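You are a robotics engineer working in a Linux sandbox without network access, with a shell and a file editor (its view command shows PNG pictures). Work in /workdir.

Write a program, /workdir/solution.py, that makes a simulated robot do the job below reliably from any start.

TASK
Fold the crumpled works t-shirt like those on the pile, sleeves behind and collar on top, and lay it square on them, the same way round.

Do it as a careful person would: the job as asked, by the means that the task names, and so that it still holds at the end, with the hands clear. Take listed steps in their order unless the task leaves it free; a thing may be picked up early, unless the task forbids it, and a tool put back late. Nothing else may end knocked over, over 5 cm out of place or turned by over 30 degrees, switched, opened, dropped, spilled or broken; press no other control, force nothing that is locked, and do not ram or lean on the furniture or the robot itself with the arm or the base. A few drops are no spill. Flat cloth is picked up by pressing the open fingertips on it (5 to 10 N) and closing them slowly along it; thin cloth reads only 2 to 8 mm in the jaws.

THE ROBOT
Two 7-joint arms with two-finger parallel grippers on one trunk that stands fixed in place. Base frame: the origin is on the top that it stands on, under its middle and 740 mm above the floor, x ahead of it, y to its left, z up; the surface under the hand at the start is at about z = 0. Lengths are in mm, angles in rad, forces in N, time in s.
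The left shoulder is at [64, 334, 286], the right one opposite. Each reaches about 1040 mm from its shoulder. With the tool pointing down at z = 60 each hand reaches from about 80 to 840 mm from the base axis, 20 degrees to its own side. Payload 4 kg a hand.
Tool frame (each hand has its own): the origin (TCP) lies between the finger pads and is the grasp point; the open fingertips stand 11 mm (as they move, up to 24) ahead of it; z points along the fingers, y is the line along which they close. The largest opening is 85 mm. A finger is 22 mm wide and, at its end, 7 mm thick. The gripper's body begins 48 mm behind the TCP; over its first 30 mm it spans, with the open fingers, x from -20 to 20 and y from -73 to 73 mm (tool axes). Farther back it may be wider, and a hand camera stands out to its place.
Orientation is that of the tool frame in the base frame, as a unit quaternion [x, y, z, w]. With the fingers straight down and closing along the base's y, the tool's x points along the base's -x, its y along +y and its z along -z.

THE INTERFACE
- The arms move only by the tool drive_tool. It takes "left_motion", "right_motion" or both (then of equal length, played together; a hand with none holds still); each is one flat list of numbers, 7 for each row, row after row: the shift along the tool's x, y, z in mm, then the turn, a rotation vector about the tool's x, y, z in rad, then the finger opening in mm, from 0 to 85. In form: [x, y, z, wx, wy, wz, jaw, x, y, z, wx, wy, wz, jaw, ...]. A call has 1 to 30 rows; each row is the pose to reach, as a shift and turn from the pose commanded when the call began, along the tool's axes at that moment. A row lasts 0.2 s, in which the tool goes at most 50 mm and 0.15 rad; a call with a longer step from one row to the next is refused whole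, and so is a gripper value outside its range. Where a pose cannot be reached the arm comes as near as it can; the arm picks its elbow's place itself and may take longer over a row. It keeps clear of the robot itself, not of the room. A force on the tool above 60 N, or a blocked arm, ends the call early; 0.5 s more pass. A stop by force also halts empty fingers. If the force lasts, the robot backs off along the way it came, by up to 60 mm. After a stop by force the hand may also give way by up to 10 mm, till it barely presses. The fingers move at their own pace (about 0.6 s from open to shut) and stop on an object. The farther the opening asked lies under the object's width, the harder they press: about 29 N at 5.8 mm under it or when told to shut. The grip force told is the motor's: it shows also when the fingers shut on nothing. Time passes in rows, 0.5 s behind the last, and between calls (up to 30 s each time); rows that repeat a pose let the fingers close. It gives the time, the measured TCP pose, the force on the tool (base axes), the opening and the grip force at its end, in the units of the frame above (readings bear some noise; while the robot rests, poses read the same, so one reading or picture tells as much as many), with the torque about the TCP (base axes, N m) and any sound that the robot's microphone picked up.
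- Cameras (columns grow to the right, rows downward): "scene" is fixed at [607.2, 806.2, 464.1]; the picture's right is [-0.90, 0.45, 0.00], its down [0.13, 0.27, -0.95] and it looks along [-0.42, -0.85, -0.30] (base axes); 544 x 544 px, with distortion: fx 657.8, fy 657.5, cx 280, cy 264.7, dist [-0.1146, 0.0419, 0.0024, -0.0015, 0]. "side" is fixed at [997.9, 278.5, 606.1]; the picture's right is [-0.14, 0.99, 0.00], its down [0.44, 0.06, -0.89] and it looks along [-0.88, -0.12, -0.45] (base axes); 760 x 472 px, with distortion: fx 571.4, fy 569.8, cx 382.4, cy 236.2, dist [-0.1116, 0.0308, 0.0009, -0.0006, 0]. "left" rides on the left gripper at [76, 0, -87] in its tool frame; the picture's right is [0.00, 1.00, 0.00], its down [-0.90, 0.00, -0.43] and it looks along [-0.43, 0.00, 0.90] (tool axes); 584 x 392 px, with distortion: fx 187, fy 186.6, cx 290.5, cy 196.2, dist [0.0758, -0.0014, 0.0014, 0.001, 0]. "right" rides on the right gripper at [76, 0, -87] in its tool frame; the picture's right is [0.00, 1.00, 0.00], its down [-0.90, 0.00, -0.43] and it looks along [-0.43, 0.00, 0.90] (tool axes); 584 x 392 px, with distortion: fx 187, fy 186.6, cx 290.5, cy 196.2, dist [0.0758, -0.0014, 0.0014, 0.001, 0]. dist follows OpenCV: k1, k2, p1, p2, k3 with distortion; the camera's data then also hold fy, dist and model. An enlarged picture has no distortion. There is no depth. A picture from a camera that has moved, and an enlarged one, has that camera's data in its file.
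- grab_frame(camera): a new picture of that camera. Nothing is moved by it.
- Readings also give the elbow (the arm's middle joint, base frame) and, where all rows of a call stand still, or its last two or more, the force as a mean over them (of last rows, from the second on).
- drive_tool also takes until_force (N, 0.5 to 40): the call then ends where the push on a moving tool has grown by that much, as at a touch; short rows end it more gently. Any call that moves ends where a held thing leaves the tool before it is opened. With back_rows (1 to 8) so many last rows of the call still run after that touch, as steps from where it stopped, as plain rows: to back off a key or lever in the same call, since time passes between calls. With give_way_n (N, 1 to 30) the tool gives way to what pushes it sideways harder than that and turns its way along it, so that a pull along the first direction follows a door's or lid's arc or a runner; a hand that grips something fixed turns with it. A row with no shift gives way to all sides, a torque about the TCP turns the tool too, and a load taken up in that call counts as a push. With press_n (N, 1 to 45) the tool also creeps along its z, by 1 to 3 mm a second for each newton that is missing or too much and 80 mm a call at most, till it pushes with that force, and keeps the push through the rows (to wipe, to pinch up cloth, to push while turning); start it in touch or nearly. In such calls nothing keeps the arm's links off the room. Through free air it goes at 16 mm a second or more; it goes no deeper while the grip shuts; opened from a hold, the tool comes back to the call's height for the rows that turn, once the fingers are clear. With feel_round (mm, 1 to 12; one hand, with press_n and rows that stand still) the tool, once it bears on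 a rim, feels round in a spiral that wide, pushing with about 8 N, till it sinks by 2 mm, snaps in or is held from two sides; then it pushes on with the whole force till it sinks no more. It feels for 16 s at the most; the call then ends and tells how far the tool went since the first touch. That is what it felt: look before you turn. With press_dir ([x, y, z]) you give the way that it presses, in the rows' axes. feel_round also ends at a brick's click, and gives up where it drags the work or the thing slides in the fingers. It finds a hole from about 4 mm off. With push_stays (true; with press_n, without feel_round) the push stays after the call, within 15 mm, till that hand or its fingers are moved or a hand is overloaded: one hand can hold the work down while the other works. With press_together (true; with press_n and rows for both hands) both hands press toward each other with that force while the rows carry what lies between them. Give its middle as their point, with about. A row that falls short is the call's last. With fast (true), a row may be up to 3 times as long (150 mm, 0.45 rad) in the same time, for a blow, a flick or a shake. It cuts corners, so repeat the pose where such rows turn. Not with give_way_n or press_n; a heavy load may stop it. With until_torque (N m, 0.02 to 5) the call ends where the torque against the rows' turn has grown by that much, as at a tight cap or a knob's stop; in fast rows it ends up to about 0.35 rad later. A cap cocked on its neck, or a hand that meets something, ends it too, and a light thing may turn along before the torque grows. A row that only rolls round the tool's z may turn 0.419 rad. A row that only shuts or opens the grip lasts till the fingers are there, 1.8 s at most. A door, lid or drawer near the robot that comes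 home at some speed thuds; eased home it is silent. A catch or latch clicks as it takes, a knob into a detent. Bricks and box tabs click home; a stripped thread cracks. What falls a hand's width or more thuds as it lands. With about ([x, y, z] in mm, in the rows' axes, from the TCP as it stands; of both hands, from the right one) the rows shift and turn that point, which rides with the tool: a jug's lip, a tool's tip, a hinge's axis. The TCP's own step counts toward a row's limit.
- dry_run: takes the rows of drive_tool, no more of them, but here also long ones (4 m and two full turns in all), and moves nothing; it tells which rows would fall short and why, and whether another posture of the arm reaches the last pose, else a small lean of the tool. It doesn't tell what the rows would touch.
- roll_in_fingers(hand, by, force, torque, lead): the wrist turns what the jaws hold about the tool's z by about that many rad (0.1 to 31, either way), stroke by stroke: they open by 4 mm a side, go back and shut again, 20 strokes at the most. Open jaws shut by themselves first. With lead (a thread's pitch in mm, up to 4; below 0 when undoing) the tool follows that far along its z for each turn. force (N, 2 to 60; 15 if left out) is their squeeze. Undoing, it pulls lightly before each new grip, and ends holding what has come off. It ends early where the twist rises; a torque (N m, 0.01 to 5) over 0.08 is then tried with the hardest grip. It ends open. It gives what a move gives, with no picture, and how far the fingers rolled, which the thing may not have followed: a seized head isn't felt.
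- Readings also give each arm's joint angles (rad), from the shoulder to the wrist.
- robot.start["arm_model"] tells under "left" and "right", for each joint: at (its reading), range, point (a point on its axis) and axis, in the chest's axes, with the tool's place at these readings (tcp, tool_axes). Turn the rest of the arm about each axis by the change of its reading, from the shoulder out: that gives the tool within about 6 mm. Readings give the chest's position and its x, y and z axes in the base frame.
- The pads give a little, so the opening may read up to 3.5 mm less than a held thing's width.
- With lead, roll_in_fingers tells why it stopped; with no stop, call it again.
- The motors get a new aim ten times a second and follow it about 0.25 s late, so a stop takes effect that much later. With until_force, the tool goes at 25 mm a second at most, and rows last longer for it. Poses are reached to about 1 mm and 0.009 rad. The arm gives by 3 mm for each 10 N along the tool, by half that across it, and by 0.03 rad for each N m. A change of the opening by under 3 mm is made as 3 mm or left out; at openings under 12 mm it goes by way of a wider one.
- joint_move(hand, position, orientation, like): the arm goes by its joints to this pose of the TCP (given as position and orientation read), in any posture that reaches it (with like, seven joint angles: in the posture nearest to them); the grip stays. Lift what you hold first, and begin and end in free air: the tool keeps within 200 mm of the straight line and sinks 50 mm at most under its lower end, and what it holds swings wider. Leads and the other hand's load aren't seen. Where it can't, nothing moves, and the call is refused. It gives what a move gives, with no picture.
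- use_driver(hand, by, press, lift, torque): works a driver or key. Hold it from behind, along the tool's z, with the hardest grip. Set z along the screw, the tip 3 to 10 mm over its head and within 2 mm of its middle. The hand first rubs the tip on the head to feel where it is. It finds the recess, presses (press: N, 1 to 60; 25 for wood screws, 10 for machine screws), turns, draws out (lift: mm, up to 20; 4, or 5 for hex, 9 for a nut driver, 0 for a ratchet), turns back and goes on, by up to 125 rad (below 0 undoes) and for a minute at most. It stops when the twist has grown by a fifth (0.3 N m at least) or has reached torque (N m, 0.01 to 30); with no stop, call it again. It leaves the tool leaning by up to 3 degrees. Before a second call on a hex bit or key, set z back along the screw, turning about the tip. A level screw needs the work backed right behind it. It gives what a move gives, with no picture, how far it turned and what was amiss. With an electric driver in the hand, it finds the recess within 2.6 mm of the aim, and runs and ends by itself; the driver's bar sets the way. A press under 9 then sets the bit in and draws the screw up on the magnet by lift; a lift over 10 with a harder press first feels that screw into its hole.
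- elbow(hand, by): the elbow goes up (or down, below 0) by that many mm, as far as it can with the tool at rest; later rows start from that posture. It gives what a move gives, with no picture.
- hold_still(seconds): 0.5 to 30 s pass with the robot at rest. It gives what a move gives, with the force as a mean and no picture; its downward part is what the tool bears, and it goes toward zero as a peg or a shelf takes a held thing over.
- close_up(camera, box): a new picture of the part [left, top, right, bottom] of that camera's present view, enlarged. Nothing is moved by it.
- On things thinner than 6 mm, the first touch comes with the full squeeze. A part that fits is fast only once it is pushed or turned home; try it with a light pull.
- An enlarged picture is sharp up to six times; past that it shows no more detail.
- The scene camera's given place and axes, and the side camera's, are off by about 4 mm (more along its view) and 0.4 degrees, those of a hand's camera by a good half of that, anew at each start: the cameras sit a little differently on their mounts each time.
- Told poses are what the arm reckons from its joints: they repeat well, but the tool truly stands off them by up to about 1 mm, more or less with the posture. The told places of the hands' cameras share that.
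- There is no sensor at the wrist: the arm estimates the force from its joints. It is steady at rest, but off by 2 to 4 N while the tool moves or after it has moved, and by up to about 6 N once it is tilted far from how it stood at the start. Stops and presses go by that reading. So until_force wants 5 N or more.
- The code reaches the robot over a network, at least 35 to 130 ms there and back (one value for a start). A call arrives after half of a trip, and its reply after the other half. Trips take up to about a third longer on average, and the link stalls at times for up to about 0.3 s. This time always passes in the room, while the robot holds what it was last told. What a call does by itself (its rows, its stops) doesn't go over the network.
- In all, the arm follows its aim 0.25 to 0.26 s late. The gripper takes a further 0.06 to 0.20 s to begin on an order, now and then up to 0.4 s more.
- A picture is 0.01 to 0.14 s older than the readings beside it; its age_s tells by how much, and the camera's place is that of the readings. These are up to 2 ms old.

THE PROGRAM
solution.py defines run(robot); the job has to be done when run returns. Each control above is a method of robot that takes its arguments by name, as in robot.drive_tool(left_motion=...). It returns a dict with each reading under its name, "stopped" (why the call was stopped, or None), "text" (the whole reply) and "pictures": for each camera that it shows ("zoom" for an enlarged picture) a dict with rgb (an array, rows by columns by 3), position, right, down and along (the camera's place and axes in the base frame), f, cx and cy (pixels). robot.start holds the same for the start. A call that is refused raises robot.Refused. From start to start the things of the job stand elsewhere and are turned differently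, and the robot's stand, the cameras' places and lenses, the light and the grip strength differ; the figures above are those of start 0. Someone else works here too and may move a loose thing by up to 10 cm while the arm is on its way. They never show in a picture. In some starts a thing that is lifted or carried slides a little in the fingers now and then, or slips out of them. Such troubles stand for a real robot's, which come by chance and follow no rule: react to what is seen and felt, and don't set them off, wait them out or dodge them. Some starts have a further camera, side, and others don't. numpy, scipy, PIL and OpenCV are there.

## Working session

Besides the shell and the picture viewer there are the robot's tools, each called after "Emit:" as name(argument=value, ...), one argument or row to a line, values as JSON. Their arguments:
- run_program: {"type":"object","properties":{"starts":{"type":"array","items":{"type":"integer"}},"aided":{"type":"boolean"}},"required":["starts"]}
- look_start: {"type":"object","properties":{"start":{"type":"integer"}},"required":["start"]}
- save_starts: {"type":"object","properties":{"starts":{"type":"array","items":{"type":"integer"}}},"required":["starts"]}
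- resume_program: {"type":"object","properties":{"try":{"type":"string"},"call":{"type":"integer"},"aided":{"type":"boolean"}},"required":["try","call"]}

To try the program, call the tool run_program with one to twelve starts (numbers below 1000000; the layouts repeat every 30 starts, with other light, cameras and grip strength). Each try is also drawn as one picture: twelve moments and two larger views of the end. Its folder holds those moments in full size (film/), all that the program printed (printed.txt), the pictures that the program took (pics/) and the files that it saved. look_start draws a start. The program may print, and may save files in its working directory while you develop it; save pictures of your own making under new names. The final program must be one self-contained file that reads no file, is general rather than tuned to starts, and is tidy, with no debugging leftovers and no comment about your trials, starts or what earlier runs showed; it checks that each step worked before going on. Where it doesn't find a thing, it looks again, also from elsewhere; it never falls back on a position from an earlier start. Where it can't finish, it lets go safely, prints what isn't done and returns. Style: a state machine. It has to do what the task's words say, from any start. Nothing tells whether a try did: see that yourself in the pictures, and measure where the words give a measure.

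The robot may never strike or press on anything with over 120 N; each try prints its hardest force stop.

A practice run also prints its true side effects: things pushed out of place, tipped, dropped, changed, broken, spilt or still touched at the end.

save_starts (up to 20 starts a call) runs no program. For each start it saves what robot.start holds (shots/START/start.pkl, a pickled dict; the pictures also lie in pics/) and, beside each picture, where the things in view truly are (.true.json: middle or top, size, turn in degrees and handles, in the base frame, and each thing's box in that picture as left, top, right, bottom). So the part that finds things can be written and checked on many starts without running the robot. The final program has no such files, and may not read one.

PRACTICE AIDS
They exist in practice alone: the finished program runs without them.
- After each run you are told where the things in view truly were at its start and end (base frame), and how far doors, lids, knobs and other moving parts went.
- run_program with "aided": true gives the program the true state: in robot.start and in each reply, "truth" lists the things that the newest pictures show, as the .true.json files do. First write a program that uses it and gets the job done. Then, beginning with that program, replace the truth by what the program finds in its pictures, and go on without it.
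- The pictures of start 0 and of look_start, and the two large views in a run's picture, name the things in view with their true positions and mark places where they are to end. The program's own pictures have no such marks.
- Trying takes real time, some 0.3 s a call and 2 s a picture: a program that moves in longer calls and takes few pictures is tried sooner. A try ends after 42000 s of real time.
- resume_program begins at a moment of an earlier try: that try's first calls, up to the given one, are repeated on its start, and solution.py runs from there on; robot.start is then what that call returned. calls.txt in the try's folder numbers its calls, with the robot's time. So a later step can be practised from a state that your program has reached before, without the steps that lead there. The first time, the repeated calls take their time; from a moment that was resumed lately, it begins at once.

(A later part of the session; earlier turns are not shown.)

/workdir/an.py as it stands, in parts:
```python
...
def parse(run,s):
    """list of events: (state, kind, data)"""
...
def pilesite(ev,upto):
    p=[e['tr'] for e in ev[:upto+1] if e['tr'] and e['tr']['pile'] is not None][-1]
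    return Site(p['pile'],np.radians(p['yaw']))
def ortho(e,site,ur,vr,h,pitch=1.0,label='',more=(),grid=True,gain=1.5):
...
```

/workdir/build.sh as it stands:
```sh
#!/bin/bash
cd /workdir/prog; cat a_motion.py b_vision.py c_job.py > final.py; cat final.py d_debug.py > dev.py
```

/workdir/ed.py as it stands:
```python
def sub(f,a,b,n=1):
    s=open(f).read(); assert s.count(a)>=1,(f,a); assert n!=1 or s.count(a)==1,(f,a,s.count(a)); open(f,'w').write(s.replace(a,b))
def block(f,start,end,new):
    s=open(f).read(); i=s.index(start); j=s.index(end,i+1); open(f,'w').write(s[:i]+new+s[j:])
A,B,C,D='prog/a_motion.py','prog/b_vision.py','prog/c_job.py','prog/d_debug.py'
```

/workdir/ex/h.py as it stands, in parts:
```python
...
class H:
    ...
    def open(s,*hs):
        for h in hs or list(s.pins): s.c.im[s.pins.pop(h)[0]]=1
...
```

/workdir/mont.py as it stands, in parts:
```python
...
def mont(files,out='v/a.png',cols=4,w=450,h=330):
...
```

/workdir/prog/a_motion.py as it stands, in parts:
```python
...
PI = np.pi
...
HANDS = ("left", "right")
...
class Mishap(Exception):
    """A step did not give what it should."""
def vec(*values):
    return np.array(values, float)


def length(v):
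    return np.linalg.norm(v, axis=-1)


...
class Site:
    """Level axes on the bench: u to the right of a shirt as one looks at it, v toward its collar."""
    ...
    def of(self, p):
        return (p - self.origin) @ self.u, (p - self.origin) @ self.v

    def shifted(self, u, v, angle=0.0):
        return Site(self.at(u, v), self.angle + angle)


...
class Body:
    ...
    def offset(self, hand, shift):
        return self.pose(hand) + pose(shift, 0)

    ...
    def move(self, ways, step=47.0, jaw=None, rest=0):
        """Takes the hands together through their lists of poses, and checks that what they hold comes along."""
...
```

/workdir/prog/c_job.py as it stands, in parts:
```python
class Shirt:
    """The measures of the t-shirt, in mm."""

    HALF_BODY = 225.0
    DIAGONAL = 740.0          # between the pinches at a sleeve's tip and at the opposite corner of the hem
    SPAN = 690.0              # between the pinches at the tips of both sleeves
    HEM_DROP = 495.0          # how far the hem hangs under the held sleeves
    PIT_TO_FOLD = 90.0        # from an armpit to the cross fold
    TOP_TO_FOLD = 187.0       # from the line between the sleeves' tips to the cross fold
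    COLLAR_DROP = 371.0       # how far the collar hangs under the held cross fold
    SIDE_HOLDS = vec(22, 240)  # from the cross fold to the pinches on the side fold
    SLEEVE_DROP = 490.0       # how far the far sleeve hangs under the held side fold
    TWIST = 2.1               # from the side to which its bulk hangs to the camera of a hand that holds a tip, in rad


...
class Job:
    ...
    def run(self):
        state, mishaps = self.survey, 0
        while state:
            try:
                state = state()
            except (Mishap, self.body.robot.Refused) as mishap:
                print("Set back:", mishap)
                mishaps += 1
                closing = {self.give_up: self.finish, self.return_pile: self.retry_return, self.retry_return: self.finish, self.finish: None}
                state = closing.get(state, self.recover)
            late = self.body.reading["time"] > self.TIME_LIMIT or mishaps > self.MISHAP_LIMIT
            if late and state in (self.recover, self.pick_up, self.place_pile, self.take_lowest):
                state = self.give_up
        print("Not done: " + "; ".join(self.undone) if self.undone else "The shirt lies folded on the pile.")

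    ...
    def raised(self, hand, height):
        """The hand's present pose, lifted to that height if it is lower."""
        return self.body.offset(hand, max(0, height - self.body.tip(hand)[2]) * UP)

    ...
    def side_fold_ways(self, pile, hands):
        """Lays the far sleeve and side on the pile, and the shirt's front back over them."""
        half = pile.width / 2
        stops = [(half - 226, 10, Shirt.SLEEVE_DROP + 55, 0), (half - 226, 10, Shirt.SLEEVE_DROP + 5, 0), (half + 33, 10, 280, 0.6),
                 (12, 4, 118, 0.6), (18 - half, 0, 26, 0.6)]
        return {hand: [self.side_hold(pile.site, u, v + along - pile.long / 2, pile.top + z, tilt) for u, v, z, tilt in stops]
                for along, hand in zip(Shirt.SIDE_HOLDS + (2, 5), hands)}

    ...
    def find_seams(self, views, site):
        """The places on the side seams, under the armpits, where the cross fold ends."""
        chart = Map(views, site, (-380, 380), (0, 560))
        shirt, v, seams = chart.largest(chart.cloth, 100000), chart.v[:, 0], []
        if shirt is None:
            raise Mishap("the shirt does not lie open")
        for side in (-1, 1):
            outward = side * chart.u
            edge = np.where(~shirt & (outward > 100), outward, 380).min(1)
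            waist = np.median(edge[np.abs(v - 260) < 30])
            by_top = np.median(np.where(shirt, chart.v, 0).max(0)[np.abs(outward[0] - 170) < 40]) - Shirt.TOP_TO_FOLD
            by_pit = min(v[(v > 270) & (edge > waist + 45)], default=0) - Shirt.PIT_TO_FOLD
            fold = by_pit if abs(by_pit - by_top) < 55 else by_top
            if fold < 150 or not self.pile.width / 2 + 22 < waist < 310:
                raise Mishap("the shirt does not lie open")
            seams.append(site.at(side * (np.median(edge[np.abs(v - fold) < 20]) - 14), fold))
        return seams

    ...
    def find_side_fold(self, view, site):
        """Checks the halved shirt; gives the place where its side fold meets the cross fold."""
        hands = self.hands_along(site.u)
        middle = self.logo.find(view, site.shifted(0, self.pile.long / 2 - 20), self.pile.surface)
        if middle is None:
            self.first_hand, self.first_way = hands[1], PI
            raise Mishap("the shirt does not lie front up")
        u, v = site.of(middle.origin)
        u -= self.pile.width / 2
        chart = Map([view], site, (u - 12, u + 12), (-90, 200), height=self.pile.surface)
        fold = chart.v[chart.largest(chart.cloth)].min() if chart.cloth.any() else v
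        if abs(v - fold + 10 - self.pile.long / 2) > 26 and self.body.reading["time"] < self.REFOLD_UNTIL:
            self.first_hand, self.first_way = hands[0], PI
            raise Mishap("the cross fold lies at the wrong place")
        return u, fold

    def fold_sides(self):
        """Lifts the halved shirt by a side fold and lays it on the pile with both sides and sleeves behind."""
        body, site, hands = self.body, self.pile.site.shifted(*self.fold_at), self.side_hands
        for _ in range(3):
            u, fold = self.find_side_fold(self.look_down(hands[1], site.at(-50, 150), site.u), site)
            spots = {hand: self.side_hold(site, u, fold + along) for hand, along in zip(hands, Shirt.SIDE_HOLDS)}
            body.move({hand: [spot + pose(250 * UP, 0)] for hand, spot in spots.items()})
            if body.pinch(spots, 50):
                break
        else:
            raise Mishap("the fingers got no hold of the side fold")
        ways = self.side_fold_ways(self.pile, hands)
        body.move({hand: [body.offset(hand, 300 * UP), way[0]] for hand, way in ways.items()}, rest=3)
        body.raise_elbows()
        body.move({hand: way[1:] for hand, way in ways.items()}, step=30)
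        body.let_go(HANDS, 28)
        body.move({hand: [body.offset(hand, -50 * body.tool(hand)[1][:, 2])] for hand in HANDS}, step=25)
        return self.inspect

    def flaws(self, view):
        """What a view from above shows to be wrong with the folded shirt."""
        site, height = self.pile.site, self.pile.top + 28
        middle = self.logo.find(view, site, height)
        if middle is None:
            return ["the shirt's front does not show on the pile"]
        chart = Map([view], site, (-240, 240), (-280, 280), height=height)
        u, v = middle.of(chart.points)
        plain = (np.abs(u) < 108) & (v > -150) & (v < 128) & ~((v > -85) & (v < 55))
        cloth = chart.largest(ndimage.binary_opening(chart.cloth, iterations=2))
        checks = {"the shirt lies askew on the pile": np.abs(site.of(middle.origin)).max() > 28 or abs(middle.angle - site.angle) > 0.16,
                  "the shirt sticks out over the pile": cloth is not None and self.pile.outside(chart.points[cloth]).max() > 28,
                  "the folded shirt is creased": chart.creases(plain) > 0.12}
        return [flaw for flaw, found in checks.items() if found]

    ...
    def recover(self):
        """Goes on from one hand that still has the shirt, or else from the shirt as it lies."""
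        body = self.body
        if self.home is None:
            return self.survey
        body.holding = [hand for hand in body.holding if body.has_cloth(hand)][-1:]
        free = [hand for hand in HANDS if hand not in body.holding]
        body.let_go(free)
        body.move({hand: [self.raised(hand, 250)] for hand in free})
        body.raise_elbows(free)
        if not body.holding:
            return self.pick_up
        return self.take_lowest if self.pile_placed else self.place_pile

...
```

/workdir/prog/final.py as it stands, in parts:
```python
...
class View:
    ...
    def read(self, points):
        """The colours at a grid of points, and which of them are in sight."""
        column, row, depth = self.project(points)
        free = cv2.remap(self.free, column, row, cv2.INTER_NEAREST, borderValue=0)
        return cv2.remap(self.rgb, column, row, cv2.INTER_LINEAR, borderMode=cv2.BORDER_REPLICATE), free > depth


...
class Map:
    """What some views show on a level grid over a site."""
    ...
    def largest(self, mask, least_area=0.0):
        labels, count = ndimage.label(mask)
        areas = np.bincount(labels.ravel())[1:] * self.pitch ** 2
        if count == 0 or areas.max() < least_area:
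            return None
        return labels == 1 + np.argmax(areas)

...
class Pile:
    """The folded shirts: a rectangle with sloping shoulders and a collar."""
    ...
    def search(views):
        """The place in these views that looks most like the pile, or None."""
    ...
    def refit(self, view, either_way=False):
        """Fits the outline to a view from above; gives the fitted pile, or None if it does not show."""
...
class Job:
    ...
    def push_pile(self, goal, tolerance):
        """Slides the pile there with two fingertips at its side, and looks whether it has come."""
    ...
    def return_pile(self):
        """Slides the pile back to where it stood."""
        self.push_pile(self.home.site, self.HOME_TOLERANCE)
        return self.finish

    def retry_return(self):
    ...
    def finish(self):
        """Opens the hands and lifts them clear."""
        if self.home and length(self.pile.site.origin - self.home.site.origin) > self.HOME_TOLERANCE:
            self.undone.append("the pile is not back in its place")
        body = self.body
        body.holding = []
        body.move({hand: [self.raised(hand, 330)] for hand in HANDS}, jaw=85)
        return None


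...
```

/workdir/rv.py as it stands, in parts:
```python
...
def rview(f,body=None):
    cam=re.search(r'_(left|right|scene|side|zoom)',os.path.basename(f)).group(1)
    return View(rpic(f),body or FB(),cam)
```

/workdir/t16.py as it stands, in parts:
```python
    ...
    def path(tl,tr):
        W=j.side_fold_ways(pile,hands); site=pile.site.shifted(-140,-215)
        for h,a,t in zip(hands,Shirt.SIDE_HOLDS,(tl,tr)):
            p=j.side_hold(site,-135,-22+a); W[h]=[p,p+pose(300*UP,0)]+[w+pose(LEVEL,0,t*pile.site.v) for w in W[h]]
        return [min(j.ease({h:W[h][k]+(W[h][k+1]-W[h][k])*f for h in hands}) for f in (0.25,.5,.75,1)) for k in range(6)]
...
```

```bash
cd /workdir; python3 - <<'E'
from ed import *
sub(C,"PIT_TO_FOLD = 90.0 ","PIT_TO_FOLD = 94.0 ")
sub(C,"TOP_TO_FOLD = 187.0","TOP_TO_FOLD = 191.0")
sub(C,'''            by_pit = min(v[(v > 270) & (edge > waist + 45)], default=0) - Shirt.PIT_TO_FOLD
            fold = by_pit if abs(by_pit - by_top) < 55 else by_top
''','''            by_pit = min(v[(v > 270) & (edge > waist + 45)] - Shirt.PIT_TO_FOLD, default=by_top)
            fold = by_top + np.clip(by_pit - by_top, -25, 25) / 2
''')
sub(C,'''gives the place where its side fold meets the cross fold."""''','''gives the place where its side fold meets the cross fold, and how much longer it is than the pile."""''')
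sub(C,'''        if abs(v - fold + 10 - self.pile.long / 2) > 26 and self.body.reading["time"] < self.REFOLD_UNTIL:
            self.first_hand, self.first_way = hands[0], PI
            raise Mishap("the cross fold lies at the wrong place")
        return u, fold
''','''        excess = v - fold - 2 - self.pile.long / 2
        if (abs(excess) > 22 or abs(middle.angle - site.angle) > 0.13) and self.body.reading["time"] < self.REFOLD_UNTIL:
            self.first_hand, self.first_way = hands[0], PI
            raise Mishap("the cross fold lies at the wrong place")
        return u, fold, excess
''')
sub(C,"            u, fold = self.find_side_fold(","            u, fold, excess = self.find_side_fold(")
sub(C,"        ways = self.side_fold_ways(self.pile, hands)\n        body.move({hand: [body.offset(hand, 300","        ways = self.side_fold_ways(self.pile.shifted(0, np.clip(2 - 0.4 * excess, -12, 14)), hands)\n        body.move({hand: [body.offset(hand, 300")
sub(C,"np.abs(site.of(middle.origin)).max() > 28","np.abs(site.of(middle.origin)).max() > 20")
sub(C,'''        body.move({hand: [self.raised(hand, 250)] for hand in free})
''','''        body.move({hand: [self.raised(hand, 250)] for hand in HANDS})
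''')
E
./build.sh; cat mk.sh; cat > t21.py <<'E'
# refit when the pile is not where it is believed to be
from an import *
for run,s in (('018',35),('018',104),('018',136),('018',43)):
    ev=parse(run,s); e=[e for e in ev if e['state']=='place_pile' and e['cam'] in HANDS][0]; site=pilesite(ev,ev.index(e)); view=rview(e['f'])
    ref=Pile(site,278,360,39).refit(view); out=[]
    for a in np.arange(0,2*PI,PI/4):
        p=ref.shifted(100*np.cos(a),100*np.sin(a)).refit(view); q=p and p.refit(view)
        out.append(None if p is None else (round(length(p.site.origin-ref.site.origin)),round(p.width),round(p.long),round(length(q.site.origin-ref.site.origin))))
    print(s,out)
E
python3 t21.py
```

```text
#!/bin/bash
# mk.sh CAP "start seed" "start seed" ... : run mocks two at a time
cap=$1; shift; cd /workdir; ./build.sh
printf '%s\n' "$@" | xargs -P2 -I{} bash -c 'set -- {}; SET="DEV[\"cap\"]='$cap';$SET" python3 -u sim/mock.py prog/dev.py $1 $2 aided > /tmp/m$1_$2$TAG.txt 2>&1'
for a in "$@"; do set -- $a; echo "--- $a"; grep -v 'HELD {}\|^   #\|outmost\|best_spot\|  pinch(\|STOP force' /tmp/m$1_$2$TAG.txt | sed 's/ pile=Pile.*//' | cut -c1-150 | tail -${N:-45}; done
35 [(1, 280, 356, 1), (0, 276, 356, 0), (1, 277, 353, 1), (0, 276, 356, 1), (1, 280, 357, 1), (1, 276, 356, 1), (1, 276, 358, 1), (1, 276, 356, 1)]
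104 [(2, 276, 360, 1), (1, 278, 362, 1), (1, 278, 360, 1), (0, 280, 361, 0), (2, 276, 361, 2), (1, 280, 361, 0), (1, 278, 362, 1), (1, 278, 361, 1)]
136 [(2, 276, 357, 0), (1, 278, 356, 0), (0, 278, 357, 0), (0, 278, 357, 1), (1, 276, 357, 1), (0, 278, 357, 1), (0, 278, 358, 0), (1, 278, 356, 0)]
43 [(4, 274, 356, 0), (0, 277, 356, 0), (1, 276, 353, 0), (0, 276, 356, 0), (1, 274, 356, 0), (0, 276, 355, 0), (0, 277, 355, 0), (0, 277, 355, 0)]
```

```bash
cd /workdir; SET="Job.REFOLD_UNTIL=0" N=40 ./mk.sh 330 "16 0" "7 0"
```

```text
--- 16 0
  HELD {'left': [[-337, -174]]}
  hanging_length(left) -> 750.0
  pinch_tip(right, [ 320. -240.    0.], [ 0.03 -1.   -0.  ]) -> 0.290
== examine t=103.4 span=None drop=None at=None holding=['left', 'right']
  HELD {'left': [[-337, -174]], 'right': [[199, -648]]}
  stretch(810.0) -> 770.4
  ORACLE near [[543. 765. 687.  28.] [430.  22. 544. 773.]] drop [294.  -2. 473. -21.] vision take_sleeve truth take_sleeve span=755 drop=485.0 at=-85
== take_sleeve t=111.6 span=755.4 drop=485.0 at=-85.0 holding=['left', 'right']
  HELD {'left': [[-337, -174]], 'right': [[199, -648]]}
  pinch_tip(right, [ 344.88 -287.5     0.  ], [ 0.95 -0.32  0.  ]) -> 0.000
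== examine t=128.4 span=755.4 drop=485.0 at=-85.0 holding=['left', 'right']
  HELD {'left': [[-337, -174]], 'right': [[331, -157]]}
  stretch(810.0) -> 693.6
  ORACLE near [[486. 726. 691.  30.] [779. 530.  16. 696.]] drop [480. 504.  18. -19.] vision spread truth spread span=679 drop=480.0 at=-85.0
== spread t=136.9 span=678.6 drop=480.0 at=-85.0 holding=['left', 'right']
  HELD {'left': [[-337, -174]], 'right': [[331, -157]]}
== fold_across t=148.2 span=678.6 drop=480.0 at=-85.0 holding=[]
  find_seams((View, View), Site([ 438.84 -483.98],316.0)) -> ([ 464.31 -146.54    0.  ], [ 721.78 -426.97    0.  ])
  stretch(455.0) -> 454.4
== fold_sides t=167.1 span=678.6 drop=480.0 at=-85.0 holding=[]
  find(View, Site([ 439.07 -282.13],316.0), surface) -> Site([ 424.97 -320.88],317.2)
  find_side_fold(View, Site([ 324.91 -400.43],316.0)) -> (-127.3, -28.0, -31.7)
== inspect t=195.4 span=678.6 drop=480.0 at=-85.0 holding=[]
  find(View, Site([ 557.59 -360.93],316.0), 67.0) -> Site([ 564.64 -370.85],314.9)
  creases(<7450>) -> 0.025
  flaws(View) -> ()
== return_pile t=199.2 span=678.6 drop=480.0 at=-85.0 holding=[]
  refit(View, False) -> Pile([ 472.04 -452.43],316.0,288x369,39)
  refit(View, False) -> Pile([ 462.91 -459.39],316.0,288x369,39)
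  refit(View, False) -> None
  refit(View, False) -> None
Set back: the pile does not show where it was
== retry_return t=237.6 span=678.6 drop=480.0 at=-85.0 holding=[]
  refit(View, False) -> None
  refit(View, False) -> None
Set back: the pile does not show where it was
== finish t=245.0 span=678.6 drop=480.0 at=-85.0 holding=[]
The shirt lies folded on the pile.
bench -223.0 521.0 home Pile([ 425.97 -459.88],316.0,288x369,39) station Pile([ 562.01 -354.91],316.0,288x369,39) (0, -171) (-140, -190) ('right', 'le
end t=247 real=477
--- 7 0
  pinch_tip(left, [425.  90.   0.], [0.91 0.41 0.  ]) -> 0.000
== examine t=98.1 span=757.3 drop=460.0 at=100.0 holding=['right', 'left']
  HELD {'left': [[-34, -638], [173, -468]], 'right': [[-333, -163]]}
  stretch(810.0) -> 645.3
  ORACLE near [[147. 147. 368. 662.] [595. 734. 681.  32.]] drop [130. 123. 362. -19.] vision drop_one_hold truth drop_one_hold span=630 drop=460.0 at
== drop_one_hold t=104.4 span=630.3 drop=460.0 at=100.0 holding=['right', 'left']
  HELD {'left': [[-34, -638], [173, -468]], 'right': [[-333, -163]]}
== take_lowest t=107.6 span=630.3 drop=460.0 at=100.0 holding=['right']
  HELD {'right': [[-333, -163]]}
  hanging_length(right) -> 749.2
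  pinch_tip(left, [350. 160.   0.], [-0.07  1.   -0.  ]) -> -1.123
== examine t=134.8 span=630.3 drop=460.0 at=100.0 holding=['right', 'left']
  HELD {'left': [[170, -643]], 'right': [[-333, -163]]}
  stretch(810.0) -> 759.2
  ORACLE near [[390.  16. 541. 750.] [556. 772. 668.  31.]] drop [270.   6. 463. -33.] vision take_sleeve truth take_sleeve span=744 drop=460.0 at=85.
== take_sleeve t=143.0 span=744.2 drop=460.0 at=85.0 holding=['right', 'left']
  HELD {'left': [[170, -643]], 'right': [[-333, -163]]}
  pinch_tip(left, [425.  90.   0.], [0.91 0.41 0.  ]) -> -0.000
== examine t=159.7 span=744.2 drop=460.0 at=85.0 holding=['right', 'left']
  HELD {'left': [[346, -155]], 'right': [[-333, -163]]}
  stretch(810.0) -> 698.5
  ORACLE near [[786. 536.  26. 678.] [523. 751. 718.  36.]] drop [510. 513.  -3. -25.] vision spread truth spread span=684 drop=510.0 at=85.0
== spread t=168.2 span=683.5 drop=510.0 at=85.0 holding=['right', 'left']
  HELD {'left': [[346, -155]], 'right': [[-333, -163]]}
== fold_across t=177.6 span=683.5 drop=510.0 at=85.0 holding=[]
  find_seams((View, View), Site([652.6  236.67],46.0)) -> ([310.13 267.08   0.  ], [577.42 551.12   0.  ])
  stretch(455.0) -> 455.1
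== fold_sides t=198.1 span=683.5 drop=510.0 at=85.0 holding=[]
  find(View, Site([423.26 207.89],46.0), surface) -> Site([435.71 223.67],46.0)
  find_side_fold(View, Site([541.24  93.98],46.0)) -> (-124.8, 26.0, -46.0)
== inspect t=226.0 span=683.5 drop=510.0 at=85.0 holding=[]
  find(View, Site([529.58 355.44],46.0), 67.0) -> Site([548.   356.44],43.7)
  creases(<7452>) -> 0.076
  flaws(View) -> ()
== return_pile t=230.0 span=683.5 drop=510.0 at=85.0 holding=[]
  push_pile(Site([530.43 355.6 ],46.0), 30.0) -> True
== finish t=230.0 span=683.5 drop=510.0 at=85.0 holding=[]
The shirt lies folded on the pile.
bench -223.0 521.0 home Pile([530.43 355.6 ],46.0,289x369,39) station Pile([530.43 355.6 ],46.0,289x369,39) (0, -171) (-180, -190) ('right', 'left')
end t=232 real=402
```

```bash
cd /workdir; python3 - <<'E'
from ed import *
sub(C,'''        self.push_pile(self.home.site, self.HOME_TOLERANCE)
        return self.finish
''','''        self.pile_pushed = not self.push_pile(self.home.site, self.HOME_TOLERANCE)
        return self.finish
''')
sub(C,'''        if self.home and length(self.pile.site.origin - self.home.site.origin) > self.HOME_TOLERANCE:
''','''        if self.pile_pushed:
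''')
sub(C,'''"""Checks the halved shirt; gives the place where its side fold meets the cross fold, and how much longer it is than the pile."""''','''"""Checks the halved shirt; gives where its side fold meets the cross fold, and by how much it is longer than the pile."""''')
E
./build.sh; cat build.sh; python3 -m pyflakes prog/final.py 2>&1 | head; python3 -c "import ast;ast.parse(open('prog/final.py').read())"; grep -n "#" prog/final.py | cut -c1-170; awk '{print length}' prog/final.py | sort -n | tail -3; grep -n "print\|open(" prog/final.py | cut -c1-150
python3 - <<'E'
import re
s=open('/workdir/prog/final.py').read()
for n in set(re.findall(r'def (\w+)',s))|set(re.findall(r'^\s+([A-Z_]{3,}) =',s,re.M))|set(re.findall(r'self\.(\w+)',s)):
    if len(re.findall(r'\b'+n+r'\b',s))<2: print('unused',n)
E
rm -rf prog_019; cp -r prog prog_019; cp prog/final.py solution.py
python3 -c "
import random
random.seed(20211231); s=[random.randrange(1000,1000000) for _ in range(10)]; print(s,[x%30 for x in s])"
```

```text
#!/bin/bash
cd /workdir/prog; cat a_motion.py b_vision.py c_job.py > final.py; cat final.py d_debug.py > dev.py
python3.13: No module named pyflakes
321:        self.free = np.full(self.rgb.shape[:2], 1e6, "f4")   # how far each pixel sees before it meets the robot
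504:    PANEL_PROFILE = (220, 270, 350, 400), (28, 56, 56, 28)   # heights, and how far it stands before the back edge there
535:    DIAGONAL = 740.0          # between the pinches at a sleeve's tip and at the opposite corner of the hem
536:    SPAN = 690.0              # between the pinches at the tips of both sleeves
537:    HEM_DROP = 495.0          # how far the hem hangs under the held sleeves
538:    PIT_TO_FOLD = 94.0        # from an armpit to the cross fold
539:    TOP_TO_FOLD = 191.0       # from the line between the sleeves' tips to the cross fold
540:    COLLAR_DROP = 371.0       # how far the collar hangs under the held cross fold
541:    SIDE_HOLDS = vec(22, 240)  # from the cross fold to the pinches on the side fold
542:    SLEEVE_DROP = 490.0       # how far the far sleeve hangs under the held side fold
543:    TWIST = 2.1               # from the side to which its bulk hangs to the camera of a hand that holds a tip, in rad
587:    # Room and reach
714:    # The ways of the three drapes
779:    # Steps that several states use
912:    # States
145
146
156
481:    """The print on the shirts' front, as it shows on the pile."""
489:        """The site of a folded shirt that would have its print where the view shows one, or None."""
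578:                print("Set back:", mishap)
585:        print("Not done: " + "; ".join(self.undone) if self.undone else "The shirt lies folded on the pile.")
1187:            print("To be folded again:", "; ".join(flaws))
[24717, 249983, 522500, 824196, 483381, 929755, 469286, 837343, 177827, 522734] [27, 23, 20, 6, 21, 25, 26, 13, 17, 14]
```

Emit:
run_program(
  starts=[1006,1000,24717,249983,522500,824196,483381,929755,469286,837343,177827,522734],
  aided=false,
)

```text
start 1006: the program ran to its end; ended at 237 s after 99 calls; force stops 0; side effects: none; picture: runs/019_start1006/film.png
truly, at the start (base frame, mm): works t-shirt middle [171.0, -153.0, 45.0], its own corners (two of the hem, then the upper outer ends) [[172.0, -141.0, 55.0], [86.0, -169.0, 1.0], [147.0, -140.0, 1.0], [180.0, -278.0, 1.0]], the middle of its top edge [169.0, -191.0, 4.0], 13% lying open; folded works t-shirt middle [426.0, -459.0, 29.0], turned -44.0 degrees; folded works t-shirt middle [444.0, -451.0, 9.0], turned -46.0 degrees
truly, at the end (base frame, mm): works t-shirt middle [414.0, -465.0, 54.0], its own corners (two of the hem, then the upper outer ends) [[425.0, -355.0, 45.0], [528.0, -380.0, 41.0], [443.0, -399.0, 40.0], [486.0, -454.0, 58.0]], the middle of its top edge [528.0, -334.0, 41.0], 27% lying open; folded works t-shirt middle [411.0, -458.0, 29.0], turned -43.0 degrees; folded works t-shirt middle [425.0, -452.0, 9.0], turned -45.0 degrees
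The shirt lies folded on the pile.

start 1000: the program ran to its end; ended at 712 s after 278 calls; force stops 0; side effects: none; picture: runs/019_start1000/film.png
truly, at the start (base frame, mm): works t-shirt middle [153.0, -135.0, 45.0], its own corners (two of the hem, then the upper outer ends) [[160.0, -125.0, 55.0], [71.0, -110.0, 1.0], [139.0, -113.0, 1.0], [102.0, -251.0, 1.0]], the middle of its top edge [133.0, -169.0, 4.0], 13% lying open; folded works t-shirt middle [127.0, -576.0, 29.0], turned -89.0 degrees; folded works t-shirt middle [145.0, -583.0, 9.0], turned -91.0 degrees
truly, at the end (base frame, mm): works t-shirt middle [87.0, -585.0, 52.0], its own corners (two of the hem, then the upper outer ends) [[199.0, -491.0, 54.0], [155.0, -540.0, 54.0], [169.0, -525.0, 40.0], [135.0, -629.0, 58.0]], the middle of its top edge [261.0, -582.0, 41.0], 27% lying open; folded works t-shirt middle [109.0, -576.0, 29.0], turned -89.0 degrees; folded works t-shirt middle [119.0, -578.0, 9.0], turned -90.0 degrees
Set back: the hands did not get there (they fell short)
Set back: the shirt does not lie front up
Not done: the folded shirt is creased

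start 24717: the program ran to its end; ended at 192 s after 88 calls; force stops 0; side effects: none; picture: runs/019_start24717/film.png
truly, at the start (base frame, mm): works t-shirt middle [207.0, 99.0, 45.0], its own corners (two of the hem, then the upper outer ends) [[195.0, 101.0, 55.0], [216.0, 13.0, 1.0], [192.0, 77.0, 1.0], [333.0, 97.0, 1.0]], the middle of its top edge [246.0, 93.0, 4.0], 13% lying open; folded works t-shirt middle [530.0, 356.0, 29.0], turned 46.0 degrees; folded works t-shirt middle [522.0, 373.0, 9.0], turned 44.0 degrees
truly, at the end (base frame, mm): works t-shirt middle [547.0, 346.0, 52.0], its own corners (two of the hem, then the upper outer ends) [[404.0, 394.0, 44.0], [479.0, 415.0, 51.0], [496.0, 361.0, 40.0], [533.0, 430.0, 51.0]], the middle of its top edge [414.0, 483.0, 41.0], 28% lying open; folded works t-shirt middle [530.0, 356.0, 29.0], turned 46.0 degrees
The shirt lies folded on the pile.

start 249983: the program ran to its end; ended at 552 s after 257 calls; force stops 1, the hardest at 74 N; side effects: none; picture: runs/019_start249983/film.png
truly, at the start (base frame, mm): works t-shirt middle [207.0, -58.0, 45.0], its own corners (two of the hem, then the upper outer ends) [[196.0, -55.0, 55.0], [209.0, -144.0, 2.0], [190.0, -78.0, 1.0], [333.0, -70.0, 1.0]], the middle of its top edge [245.0, -66.0, 4.0], 13% lying open; folded works t-shirt middle [459.0, 285.0, 29.0], turned 46.0 degrees; folded works t-shirt middle [451.0, 302.0, 9.0], turned 44.0 degrees
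truly, at the end (base frame, mm): works t-shirt middle [256.0, 34.0, 51.0], its own corners (two of the hem, then the upper outer ends) [[188.0, 65.0, 12.0], [264.0, 52.0, 1.0], [250.0, 147.0, 1.0], [308.0, 41.0, 112.0]], the middle of its top edge [287.0, -22.0, 48.0], 11% lying open; folded works t-shirt middle [462.0, 286.0, 29.0], turned 44.0 degrees; folded works t-shirt middle [455.0, 305.0, 9.0], turned 43.0 degrees
Set back: the shirt does not lie open
Set back: the cross fold lies at the wrong place
Set back: no cloth shows where the shirt should lie
Set back: no cloth shows where the shirt should lie
Set back: the hands did not get there (stopped in row 1 (left hand): the force on the tool passed its limit at 74 N (the readings are from after the stop); the commanded pose is now the measured one)
Not done: the shirt is not folded and on the pile

start 522500: the program ran to its end; ended at 40 s after 20 calls; force stops 0; side effects: none; picture: runs/019_start522500/film.png
truly, at the start (base frame, mm): works t-shirt middle [125.0, 127.0, 45.0], its own corners (two of the hem, then the upper outer ends) [[122.0, 115.0, 55.0], [211.0, 134.0, 1.0], [146.0, 111.0, 1.0], [129.0, 253.0, 1.0]], the middle of its top edge [131.0, 165.0, 4.0], 13% lying open
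truly, at the end (base frame, mm): works t-shirt middle [125.0, 127.0, 45.0], its own corners (two of the hem, then the upper outer ends) [[122.0, 115.0, 55.0], [211.0, 134.0, 1.0], [146.0, 111.0, 1.0], [129.0, 253.0, 1.0]], the middle of its top edge [131.0, 165.0, 4.0], 13% lying open
Not done: the shirt is not folded and on the pile; no pile was found

start 824196: the program ran to its end; ended at 230 s after 98 calls; force stops 0; side effects: none; picture: runs/019_start824196/film.png
truly, at the start (base frame, mm): works t-shirt middle [350.0, 218.0, 45.0], its own corners (two of the hem, then the upper outer ends) [[338.0, 219.0, 55.0], [367.0, 133.0, 2.0], [337.0, 195.0, 1.0], [476.0, 227.0, 1.0]], the middle of its top edge [389.0, 216.0, 4.0], 13% lying open; folded works t-shirt middle [671.0, 497.0, 29.0], turned 46.0 degrees; folded works t-shirt middle [663.0, 514.0, 9.0], turned 44.0 degrees
truly, at the end (base frame, mm): works t-shirt middle [700.0, 474.0, 51.0], its own corners (two of the hem, then the upper outer ends) [[563.0, 508.0, 45.0], [629.0, 543.0, 42.0], [621.0, 467.0, 40.0], [696.0, 548.0, 52.0]], the middle of its top edge [560.0, 610.0, 41.0], 29% lying open; folded works t-shirt middle [678.0, 488.0, 29.0], turned 45.0 degrees; folded works t-shirt middle [662.0, 499.0, 9.0], turned 44.0 degrees
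The shirt lies folded on the pile.

start 483381: the program ran to its end; ended at 214 s after 98 calls; force stops 0; side effects: none; picture: runs/019_start483381/film.png
truly, at the start (base frame, mm): works t-shirt middle [244.0, 110.0, 45.0], its own corners (two of the hem, then the upper outer ends) [[232.0, 110.0, 55.0], [267.0, 27.0, 1.0], [233.0, 86.0, 1.0], [369.0, 128.0, 1.0]], the middle of its top edge [283.0, 111.0, 4.0], 13% lying open; folded works t-shirt middle [565.0, 391.0, 29.0], turned 46.0 degrees; folded works t-shirt middle [557.0, 408.0, 9.0], turned 44.0 degrees
truly, at the end (base frame, mm): works t-shirt middle [591.0, 371.0, 51.0], its own corners (two of the hem, then the upper outer ends) [[443.0, 388.0, 46.0], [524.0, 455.0, 41.0], [529.0, 361.0, 40.0], [565.0, 453.0, 49.0]], the middle of its top edge [448.0, 505.0, 41.0], 30% lying open; folded works t-shirt middle [568.0, 384.0, 29.0], turned 48.0 degrees; folded works t-shirt middle [558.0, 398.0, 9.0], turned 45.0 degrees
The shirt lies folded on the pile.

start 929755: the program ran to its end; ended at 268 s after 102 calls; force stops 0; side effects: none; picture: runs/019_start929755/film.png
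truly, at the start (base frame, mm): works t-shirt middle [202.0, -133.0, 45.0], its own corners (two of the hem, then the upper outer ends) [[214.0, -131.0, 55.0], [165.0, -55.0, 1.0], [209.0, -107.0, 1.0], [82.0, -173.0, 1.0]], the middle of its top edge [164.0, -141.0, 4.0], 13% lying open; folded works t-shirt middle [177.0, -626.0, 29.0], turned -89.0 degrees; folded works t-shirt middle [195.0, -633.0, 9.0], turned -91.0 degrees
truly, at the end (base frame, mm): works t-shirt middle [138.0, -632.0, 51.0], its own corners (two of the hem, then the upper outer ends) [[273.0, -574.0, 41.0], [246.0, -658.0, 45.0], [194.0, -573.0, 40.0], [218.0, -681.0, 50.0]], the middle of its top edge [331.0, -627.0, 41.0], 29% lying open; folded works t-shirt middle [163.0, -628.0, 29.0], turned -88.0 degrees; folded works t-shirt middle [177.0, -630.0, 9.0], turned -89.0 degrees
The shirt lies folded on the pile.

start 469286: the program ran to its end; ended at 197 s after 87 calls; force stops 0; side effects: none; picture: runs/019_start469286/film.png
truly, at the start (base frame, mm): works t-shirt middle [197.0, -35.0, 45.0], its own corners (two of the hem, then the upper outer ends) [[186.0, -38.0, 55.0], [237.0, -112.0, 1.0], [191.0, -61.0, 1.0], [316.0, 8.0, 1.0]], the middle of its top edge [235.0, -27.0, 4.0], 13% lying open; folded works t-shirt middle [459.0, 285.0, 29.0], turned 46.0 degrees
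truly, at the end (base frame, mm): works t-shirt middle [481.0, 271.0, 51.0], its own corners (two of the hem, then the upper outer ends) [[309.0, 328.0, 47.0], [387.0, 356.0, 41.0], [409.0, 253.0, 40.0], [477.0, 320.0, 48.0]], the middle of its top edge [353.0, 395.0, 41.0], 28% lying open; folded works t-shirt middle [459.0, 285.0, 29.0], turned 46.0 degrees
The shirt lies folded on the pile.

start 837343: the program ran to its end; ended at 227 s after 101 calls; force stops 0; side effects: none; picture: runs/019_start837343/film.png
truly, at the start (base frame, mm): works t-shirt middle [197.0, 28.0, 45.0], its own corners (two of the hem, then the upper outer ends) [[187.0, 35.0, 54.0], [167.0, -53.0, 1.0], [174.0, 15.0, 1.0], [309.0, -30.0, 1.0]], the middle of its top edge [229.0, 6.0, 4.0], 13% lying open; folded works t-shirt middle [530.0, 356.0, 29.0], turned 46.0 degrees; folded works t-shirt middle [522.0, 373.0, 9.0], turned 44.0 degrees
truly, at the end (base frame, mm): works t-shirt middle [550.0, 341.0, 51.0], its own corners (two of the hem, then the upper outer ends) [[418.0, 374.0, 56.0], [493.0, 422.0, 43.0], [493.0, 350.0, 40.0], [526.0, 424.0, 54.0]], the middle of its top edge [405.0, 467.0, 41.0], 30% lying open; folded works t-shirt middle [530.0, 356.0, 29.0], turned 46.0 degrees
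The shirt lies folded on the pile.

start 177827: the program ran to its end; ended at 228 s after 98 calls; force stops 0; side effects: none; picture: runs/019_start177827/film.png
truly, at the start (base frame, mm): works t-shirt middle [291.0, 141.0, 45.0], its own corners (two of the hem, then the upper outer ends) [[279.0, 139.0, 55.0], [331.0, 65.0, 1.0], [285.0, 115.0, 1.0], [409.0, 186.0, 1.0]], the middle of its top edge [328.0, 151.0, 4.0], 13% lying open; folded works t-shirt middle [600.0, 426.0, 29.0], turned 46.0 degrees; folded works t-shirt middle [592.0, 444.0, 9.0], turned 44.0 degrees
truly, at the end (base frame, mm): works t-shirt middle [620.0, 412.0, 51.0], its own corners (two of the hem, then the upper outer ends) [[463.0, 463.0, 43.0], [528.0, 490.0, 41.0], [553.0, 418.0, 40.0], [620.0, 472.0, 48.0]], the middle of its top edge [480.0, 536.0, 41.0], 29% lying open; folded works t-shirt middle [604.0, 421.0, 29.0], turned 46.0 degrees; folded works t-shirt middle [592.0, 435.0, 9.0], turned 44.0 degrees
The shirt lies folded on the pile.

start 522734: the program ran to its end; ended at 381 s after 152 calls; force stops 0; side effects: none; picture: runs/019_start522734/film.png
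truly, at the start (base frame, mm): works t-shirt middle [194.0, -187.0, 45.0], its own corners (two of the hem, then the upper outer ends) [[201.0, -177.0, 55.0], [113.0, -159.0, 2.0], [181.0, -164.0, 1.0], [139.0, -300.0, 1.0]], the middle of its top edge [173.0, -219.0, 4.0], 13% lying open; folded works t-shirt middle [177.0, -626.0, 29.0], turned -89.0 degrees; folded works t-shirt middle [195.0, -633.0, 9.0], turned -91.0 degrees
truly, at the end (base frame, mm): works t-shirt middle [147.0, -631.0, 52.0], its own corners (two of the hem, then the upper outer ends) [[272.0, -598.0, 43.0], [265.0, -655.0, 48.0], [191.0, -587.0, 40.0], [231.0, -676.0, 49.0]], the middle of its top edge [335.0, -641.0, 41.0], 28% lying open; folded works t-shirt middle [175.0, -628.0, 29.0], turned -88.0 degrees; folded works t-shirt middle [185.0, -614.0, 9.0], turned -89.0 degrees
The shirt lies folded on the pile.
```

```bash
cd /workdir; cmp solution.py prog/final.py && echo same; ls runs/019_start249983 runs/019_start249983/pics | head -100 | tr '\n' ' '; echo; head -c 1500 runs/019_start249983/calls.txt
```

```text
same
runs/019_start249983: calls.txt film film.png pics printed.txt solution.py  runs/019_start249983/pics: 000_left.json 000_left.png 000_right.json 000_right.png 000_scene.json 000_scene.png 000_side.json 000_side.png 002_scene.json 002_scene.png 003_side.json 003_side.png 006_left.json 006_left.png 008_left.json 008_left.png 011_right.json 011_right.png 013_right.json 013_right.png 016_left.json 016_left.png 023_left.json 023_left.png 029_right.json 029_right.png 030_left.json 030_left.png 031_scene.json 031_scene.png 032_side.json 032_side.png 034_right.json 034_right.png 042_left.json 042_left.png 046_left.json 046_left.png 053_left.json 053_left.png 061_scene.json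 061_scene.png 068_left.json 068_left.png 076_scene.json 076_scene.png 083_right.json 083_right.png 084_left.json 084_left.png 089_right.json 089_right.png 090_left.json 090_left.png 091_scene.json 091_scene.png 092_side.json 092_side.png 094_right.json 094_right.png 102_left.json 102_left.png 108_left.json 108_left.png 115_scene.json 115_scene.png 122_right.json 122_right.png 129_scene.json 129_scene.png 135_right.json 135_right.png 136_left.json 136_left.png 146_left.json 146_left.png 151_right.json 151_right.png 152_left.json 152_left.png 153_scene.json 153_scene.png 154_side.json 154_side.png 156_right.json 156_right.png 164_left.json 164_left.png 171_left.json 171_left.png 178_scene.json 
1 1.6 s drive_tool
2 1.6 s grab_frame
3 1.7 s grab_frame
4 9.6 s joint_move
5 9.6 s grab_frame
6 12.3 s joint_move
7 12.4 s grab_frame
8 20.6 s joint_move
9 20.7 s grab_frame
10 24.0 s joint_move
11 24.0 s grab_frame
12 26.7 s drive_tool
13 26.7 s grab_frame
14 32.2 s drive_tool
15 35.6 s drive_tool
16 37.5 s drive_tool
17 40.5 s drive_tool
18 40.5 s grab_frame
19 45.8 s joint_move
20 47.5 s joint_move
21 51.6 s drive_tool
22 51.7 s grab_frame
23 51.8 s grab_frame
24 51.8 s grab_frame
25 51.9 s grab_frame
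26 55.5 s drive_tool
27 55.6 s grab_frame
28 57.8 s drive_tool
29 59.5 s drive_tool
30 62.3 s drive_tool
31 67.3 s drive_tool
32 69.9 s drive_tool
33 69.9 s grab_frame
34 73.1 s drive_tool
35 75.5 s drive_tool
36 75.5 s grab_frame
37 77.8 s drive_tool
38 79.8 s drive_tool
39 83.3 s drive_tool
40 86.2 s drive_tool
41 86.2 s grab_frame
42 88.2 s drive_tool
43 89.9 s drive_tool
44 92.3 s drive_tool
45 96.0 s drive_tool
46 100.0 s drive_tool
47 100.0 s grab_frame
48 102.0 s drive_tool
49 106.2 s drive_tool
50 107.3 s drive_tool
51 108.5 s drive_tool
52 111.2 s drive_tool
53 111.2 s grab_frame
54 114.0 s drive_tool
55 115.8 s drive_tool
56 118.1 s drive_tool
57 122.3 s drive_tool
58 127.4 s drive_tool
59 127.4 s grab_frame
60 130.4 s drive_tool
61 134.6 s drive_tool
62 136.4 s drive_tool
63 139.0 s drive_tool
64 140.7 s elbow
65 140.8 s grab_frame
66 140.8 s grab_frame
67 142.1 s drive_tool
68 142.8 s drive_tool
69 145.8 s drive_tool
70 145.8 s grab_frame
71 145.9 s grab_frame
72
```

View /workdir/runs/019_start249983/film.png

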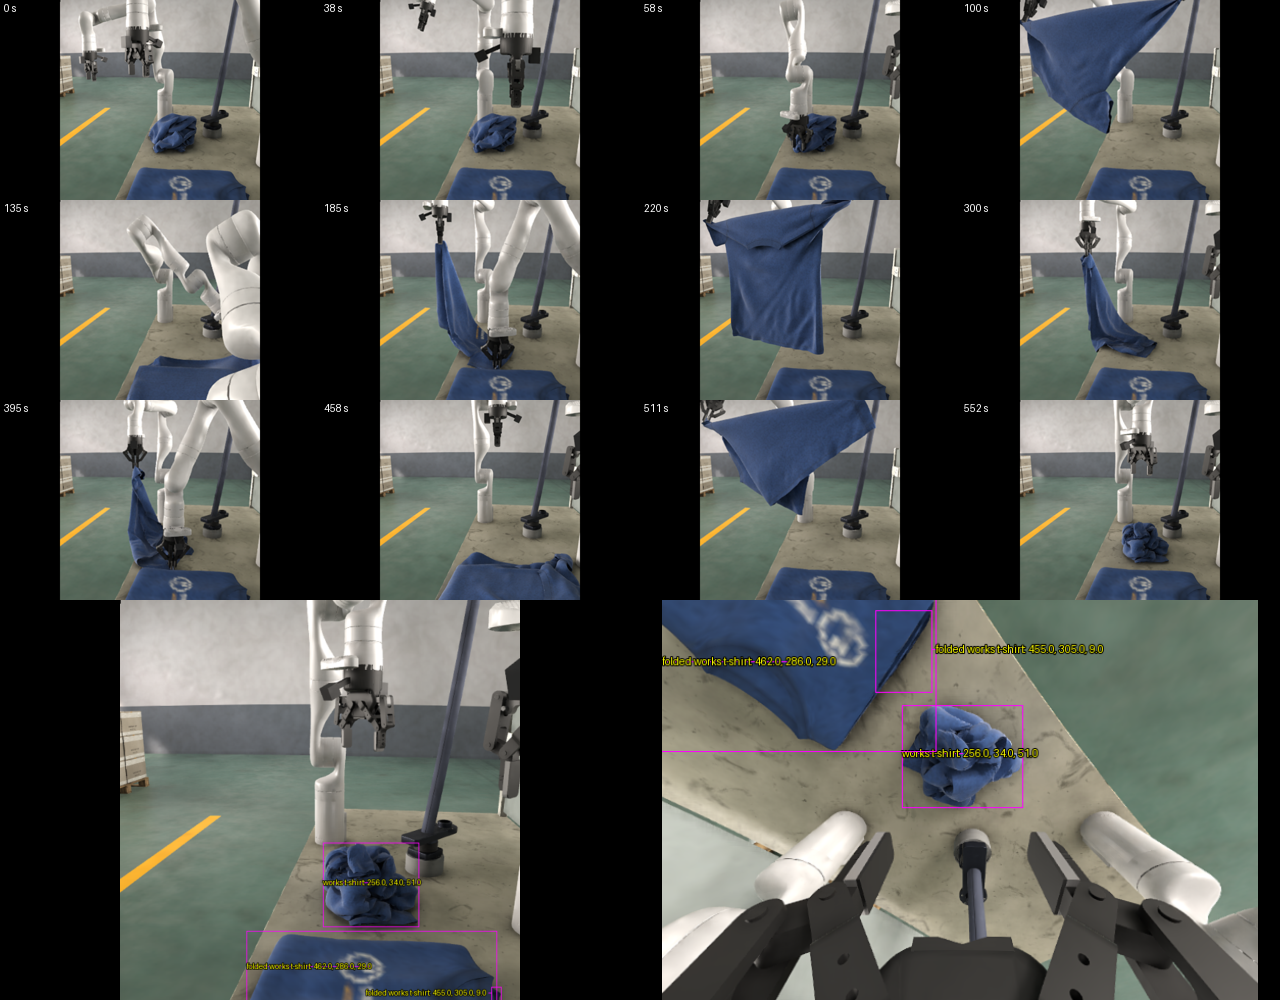

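```bash
cd /workdir; cat > pk19.py <<'E'
import sys; from an import *
run=sys.argv[1]; ims=[]
for s in sys.argv[2:]:
    d=f'runs/{run}_start{s}'; fs=[f for f in sorted(glob.glob(d+'/pics/*.png')) if re.search('_(left|right)',f)]
    # the pile as first seen, then the last view from above of each run
    x,y,a=PILE[int(s)%30]; home=Pile(Site(vec(x,y,0),np.radians(a)),278,360,39)
    f=fs[-1]; v=rview(f); p=home.refit(v) or home
    im=ortho(dict(f=f,tr=None),p.site,(-200,200),(-235,235),60.,1.0,s); ims.append(im)
    ch=Map([v],p.site,(-240,240),(-280,280),height=60.); m=ch.largest(ndimage.binary_opening(ch.cloth,iterations=2))
    print(s,os.path.basename(f),'blue extent u %.0f..%.0f v %.0f..%.0f'%(ch.u[m].min(),ch.u[m].max(),ch.v[m].min(),ch.v[m].max()))
mont(ims,cols=5,w=380,h=446)
E
python3 pk19.py 019 1006 1000 24717 824196 483381 929755 469286 837343 177827 522734
python3 - <<'E'
import numpy as np
D={1006:((414,-465),(528,-334),(411,-458,-43)),1000:((87,-585),(261,-582),(109,-576,-89)),24717:((547,346),(414,483),(530,356,46)),824196:((700,474),(560,610),(678,488,45)),483381:((591,371),(448,505),(568,384,48)),929755:((138,-632),(331,-627),(163,-628,-88)),469286:((481,271),(353,395),(459,285,46)),837343:((550,341),(405,467),(530,356,46)),177827:((620,412),(480,536),(604,421,46)),522734:((147,-631),(335,-641),(175,-628,-88))}
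for s,(c,n,p) in D.items():
    r=np.radians(p[2]); R=np.array([[np.cos(r),np.sin(r)],[-np.sin(r),np.cos(r)]]); print(s,'centre',(R@(np.array(c)-p[:2])).round(),'neck',(R@(np.array(n)-p[:2])).round())
E
```

```text
1006 123_right.png blue extent u -144..140 v -174..176
1000 321_right.png blue extent u -132..138 v -192..198
24717 110_left.png blue extent u -134..140 v -186..184
824196 122_left.png blue extent u -144..144 v -182..188
483381 122_left.png blue extent u -140..144 v -190..190
929755 129_right.png blue extent u -136..140 v -188..188
469286 109_left.png blue extent u -140..142 v -182..174
837343 125_left.png blue extent u -140..144 v -192..194
177827 123_left.png blue extent u -134..136 v -182..176
522734 185_right.png blue extent u -138..142 v -186..188
1006 centre [ 7. -3.] neck [  1. 170.]
1000 centre [  9. -22.] neck [  9. 152.]
24717 centre [  5. -19.] neck [ 11. 172.]
824196 centre [  6. -25.] neck [  3. 170.]
483381 centre [  6. -26.] neck [ 10. 170.]
929755 centre [  3. -25.] neck [  5. 168.]
469286 centre [  5. -26.] neck [  5. 153.]
837343 centre [  3. -25.] neck [ -7. 167.]
177827 centre [  5. -18.] neck [ -3. 169.]
522734 centre [  2. -28.] neck [ 19. 159.]
```

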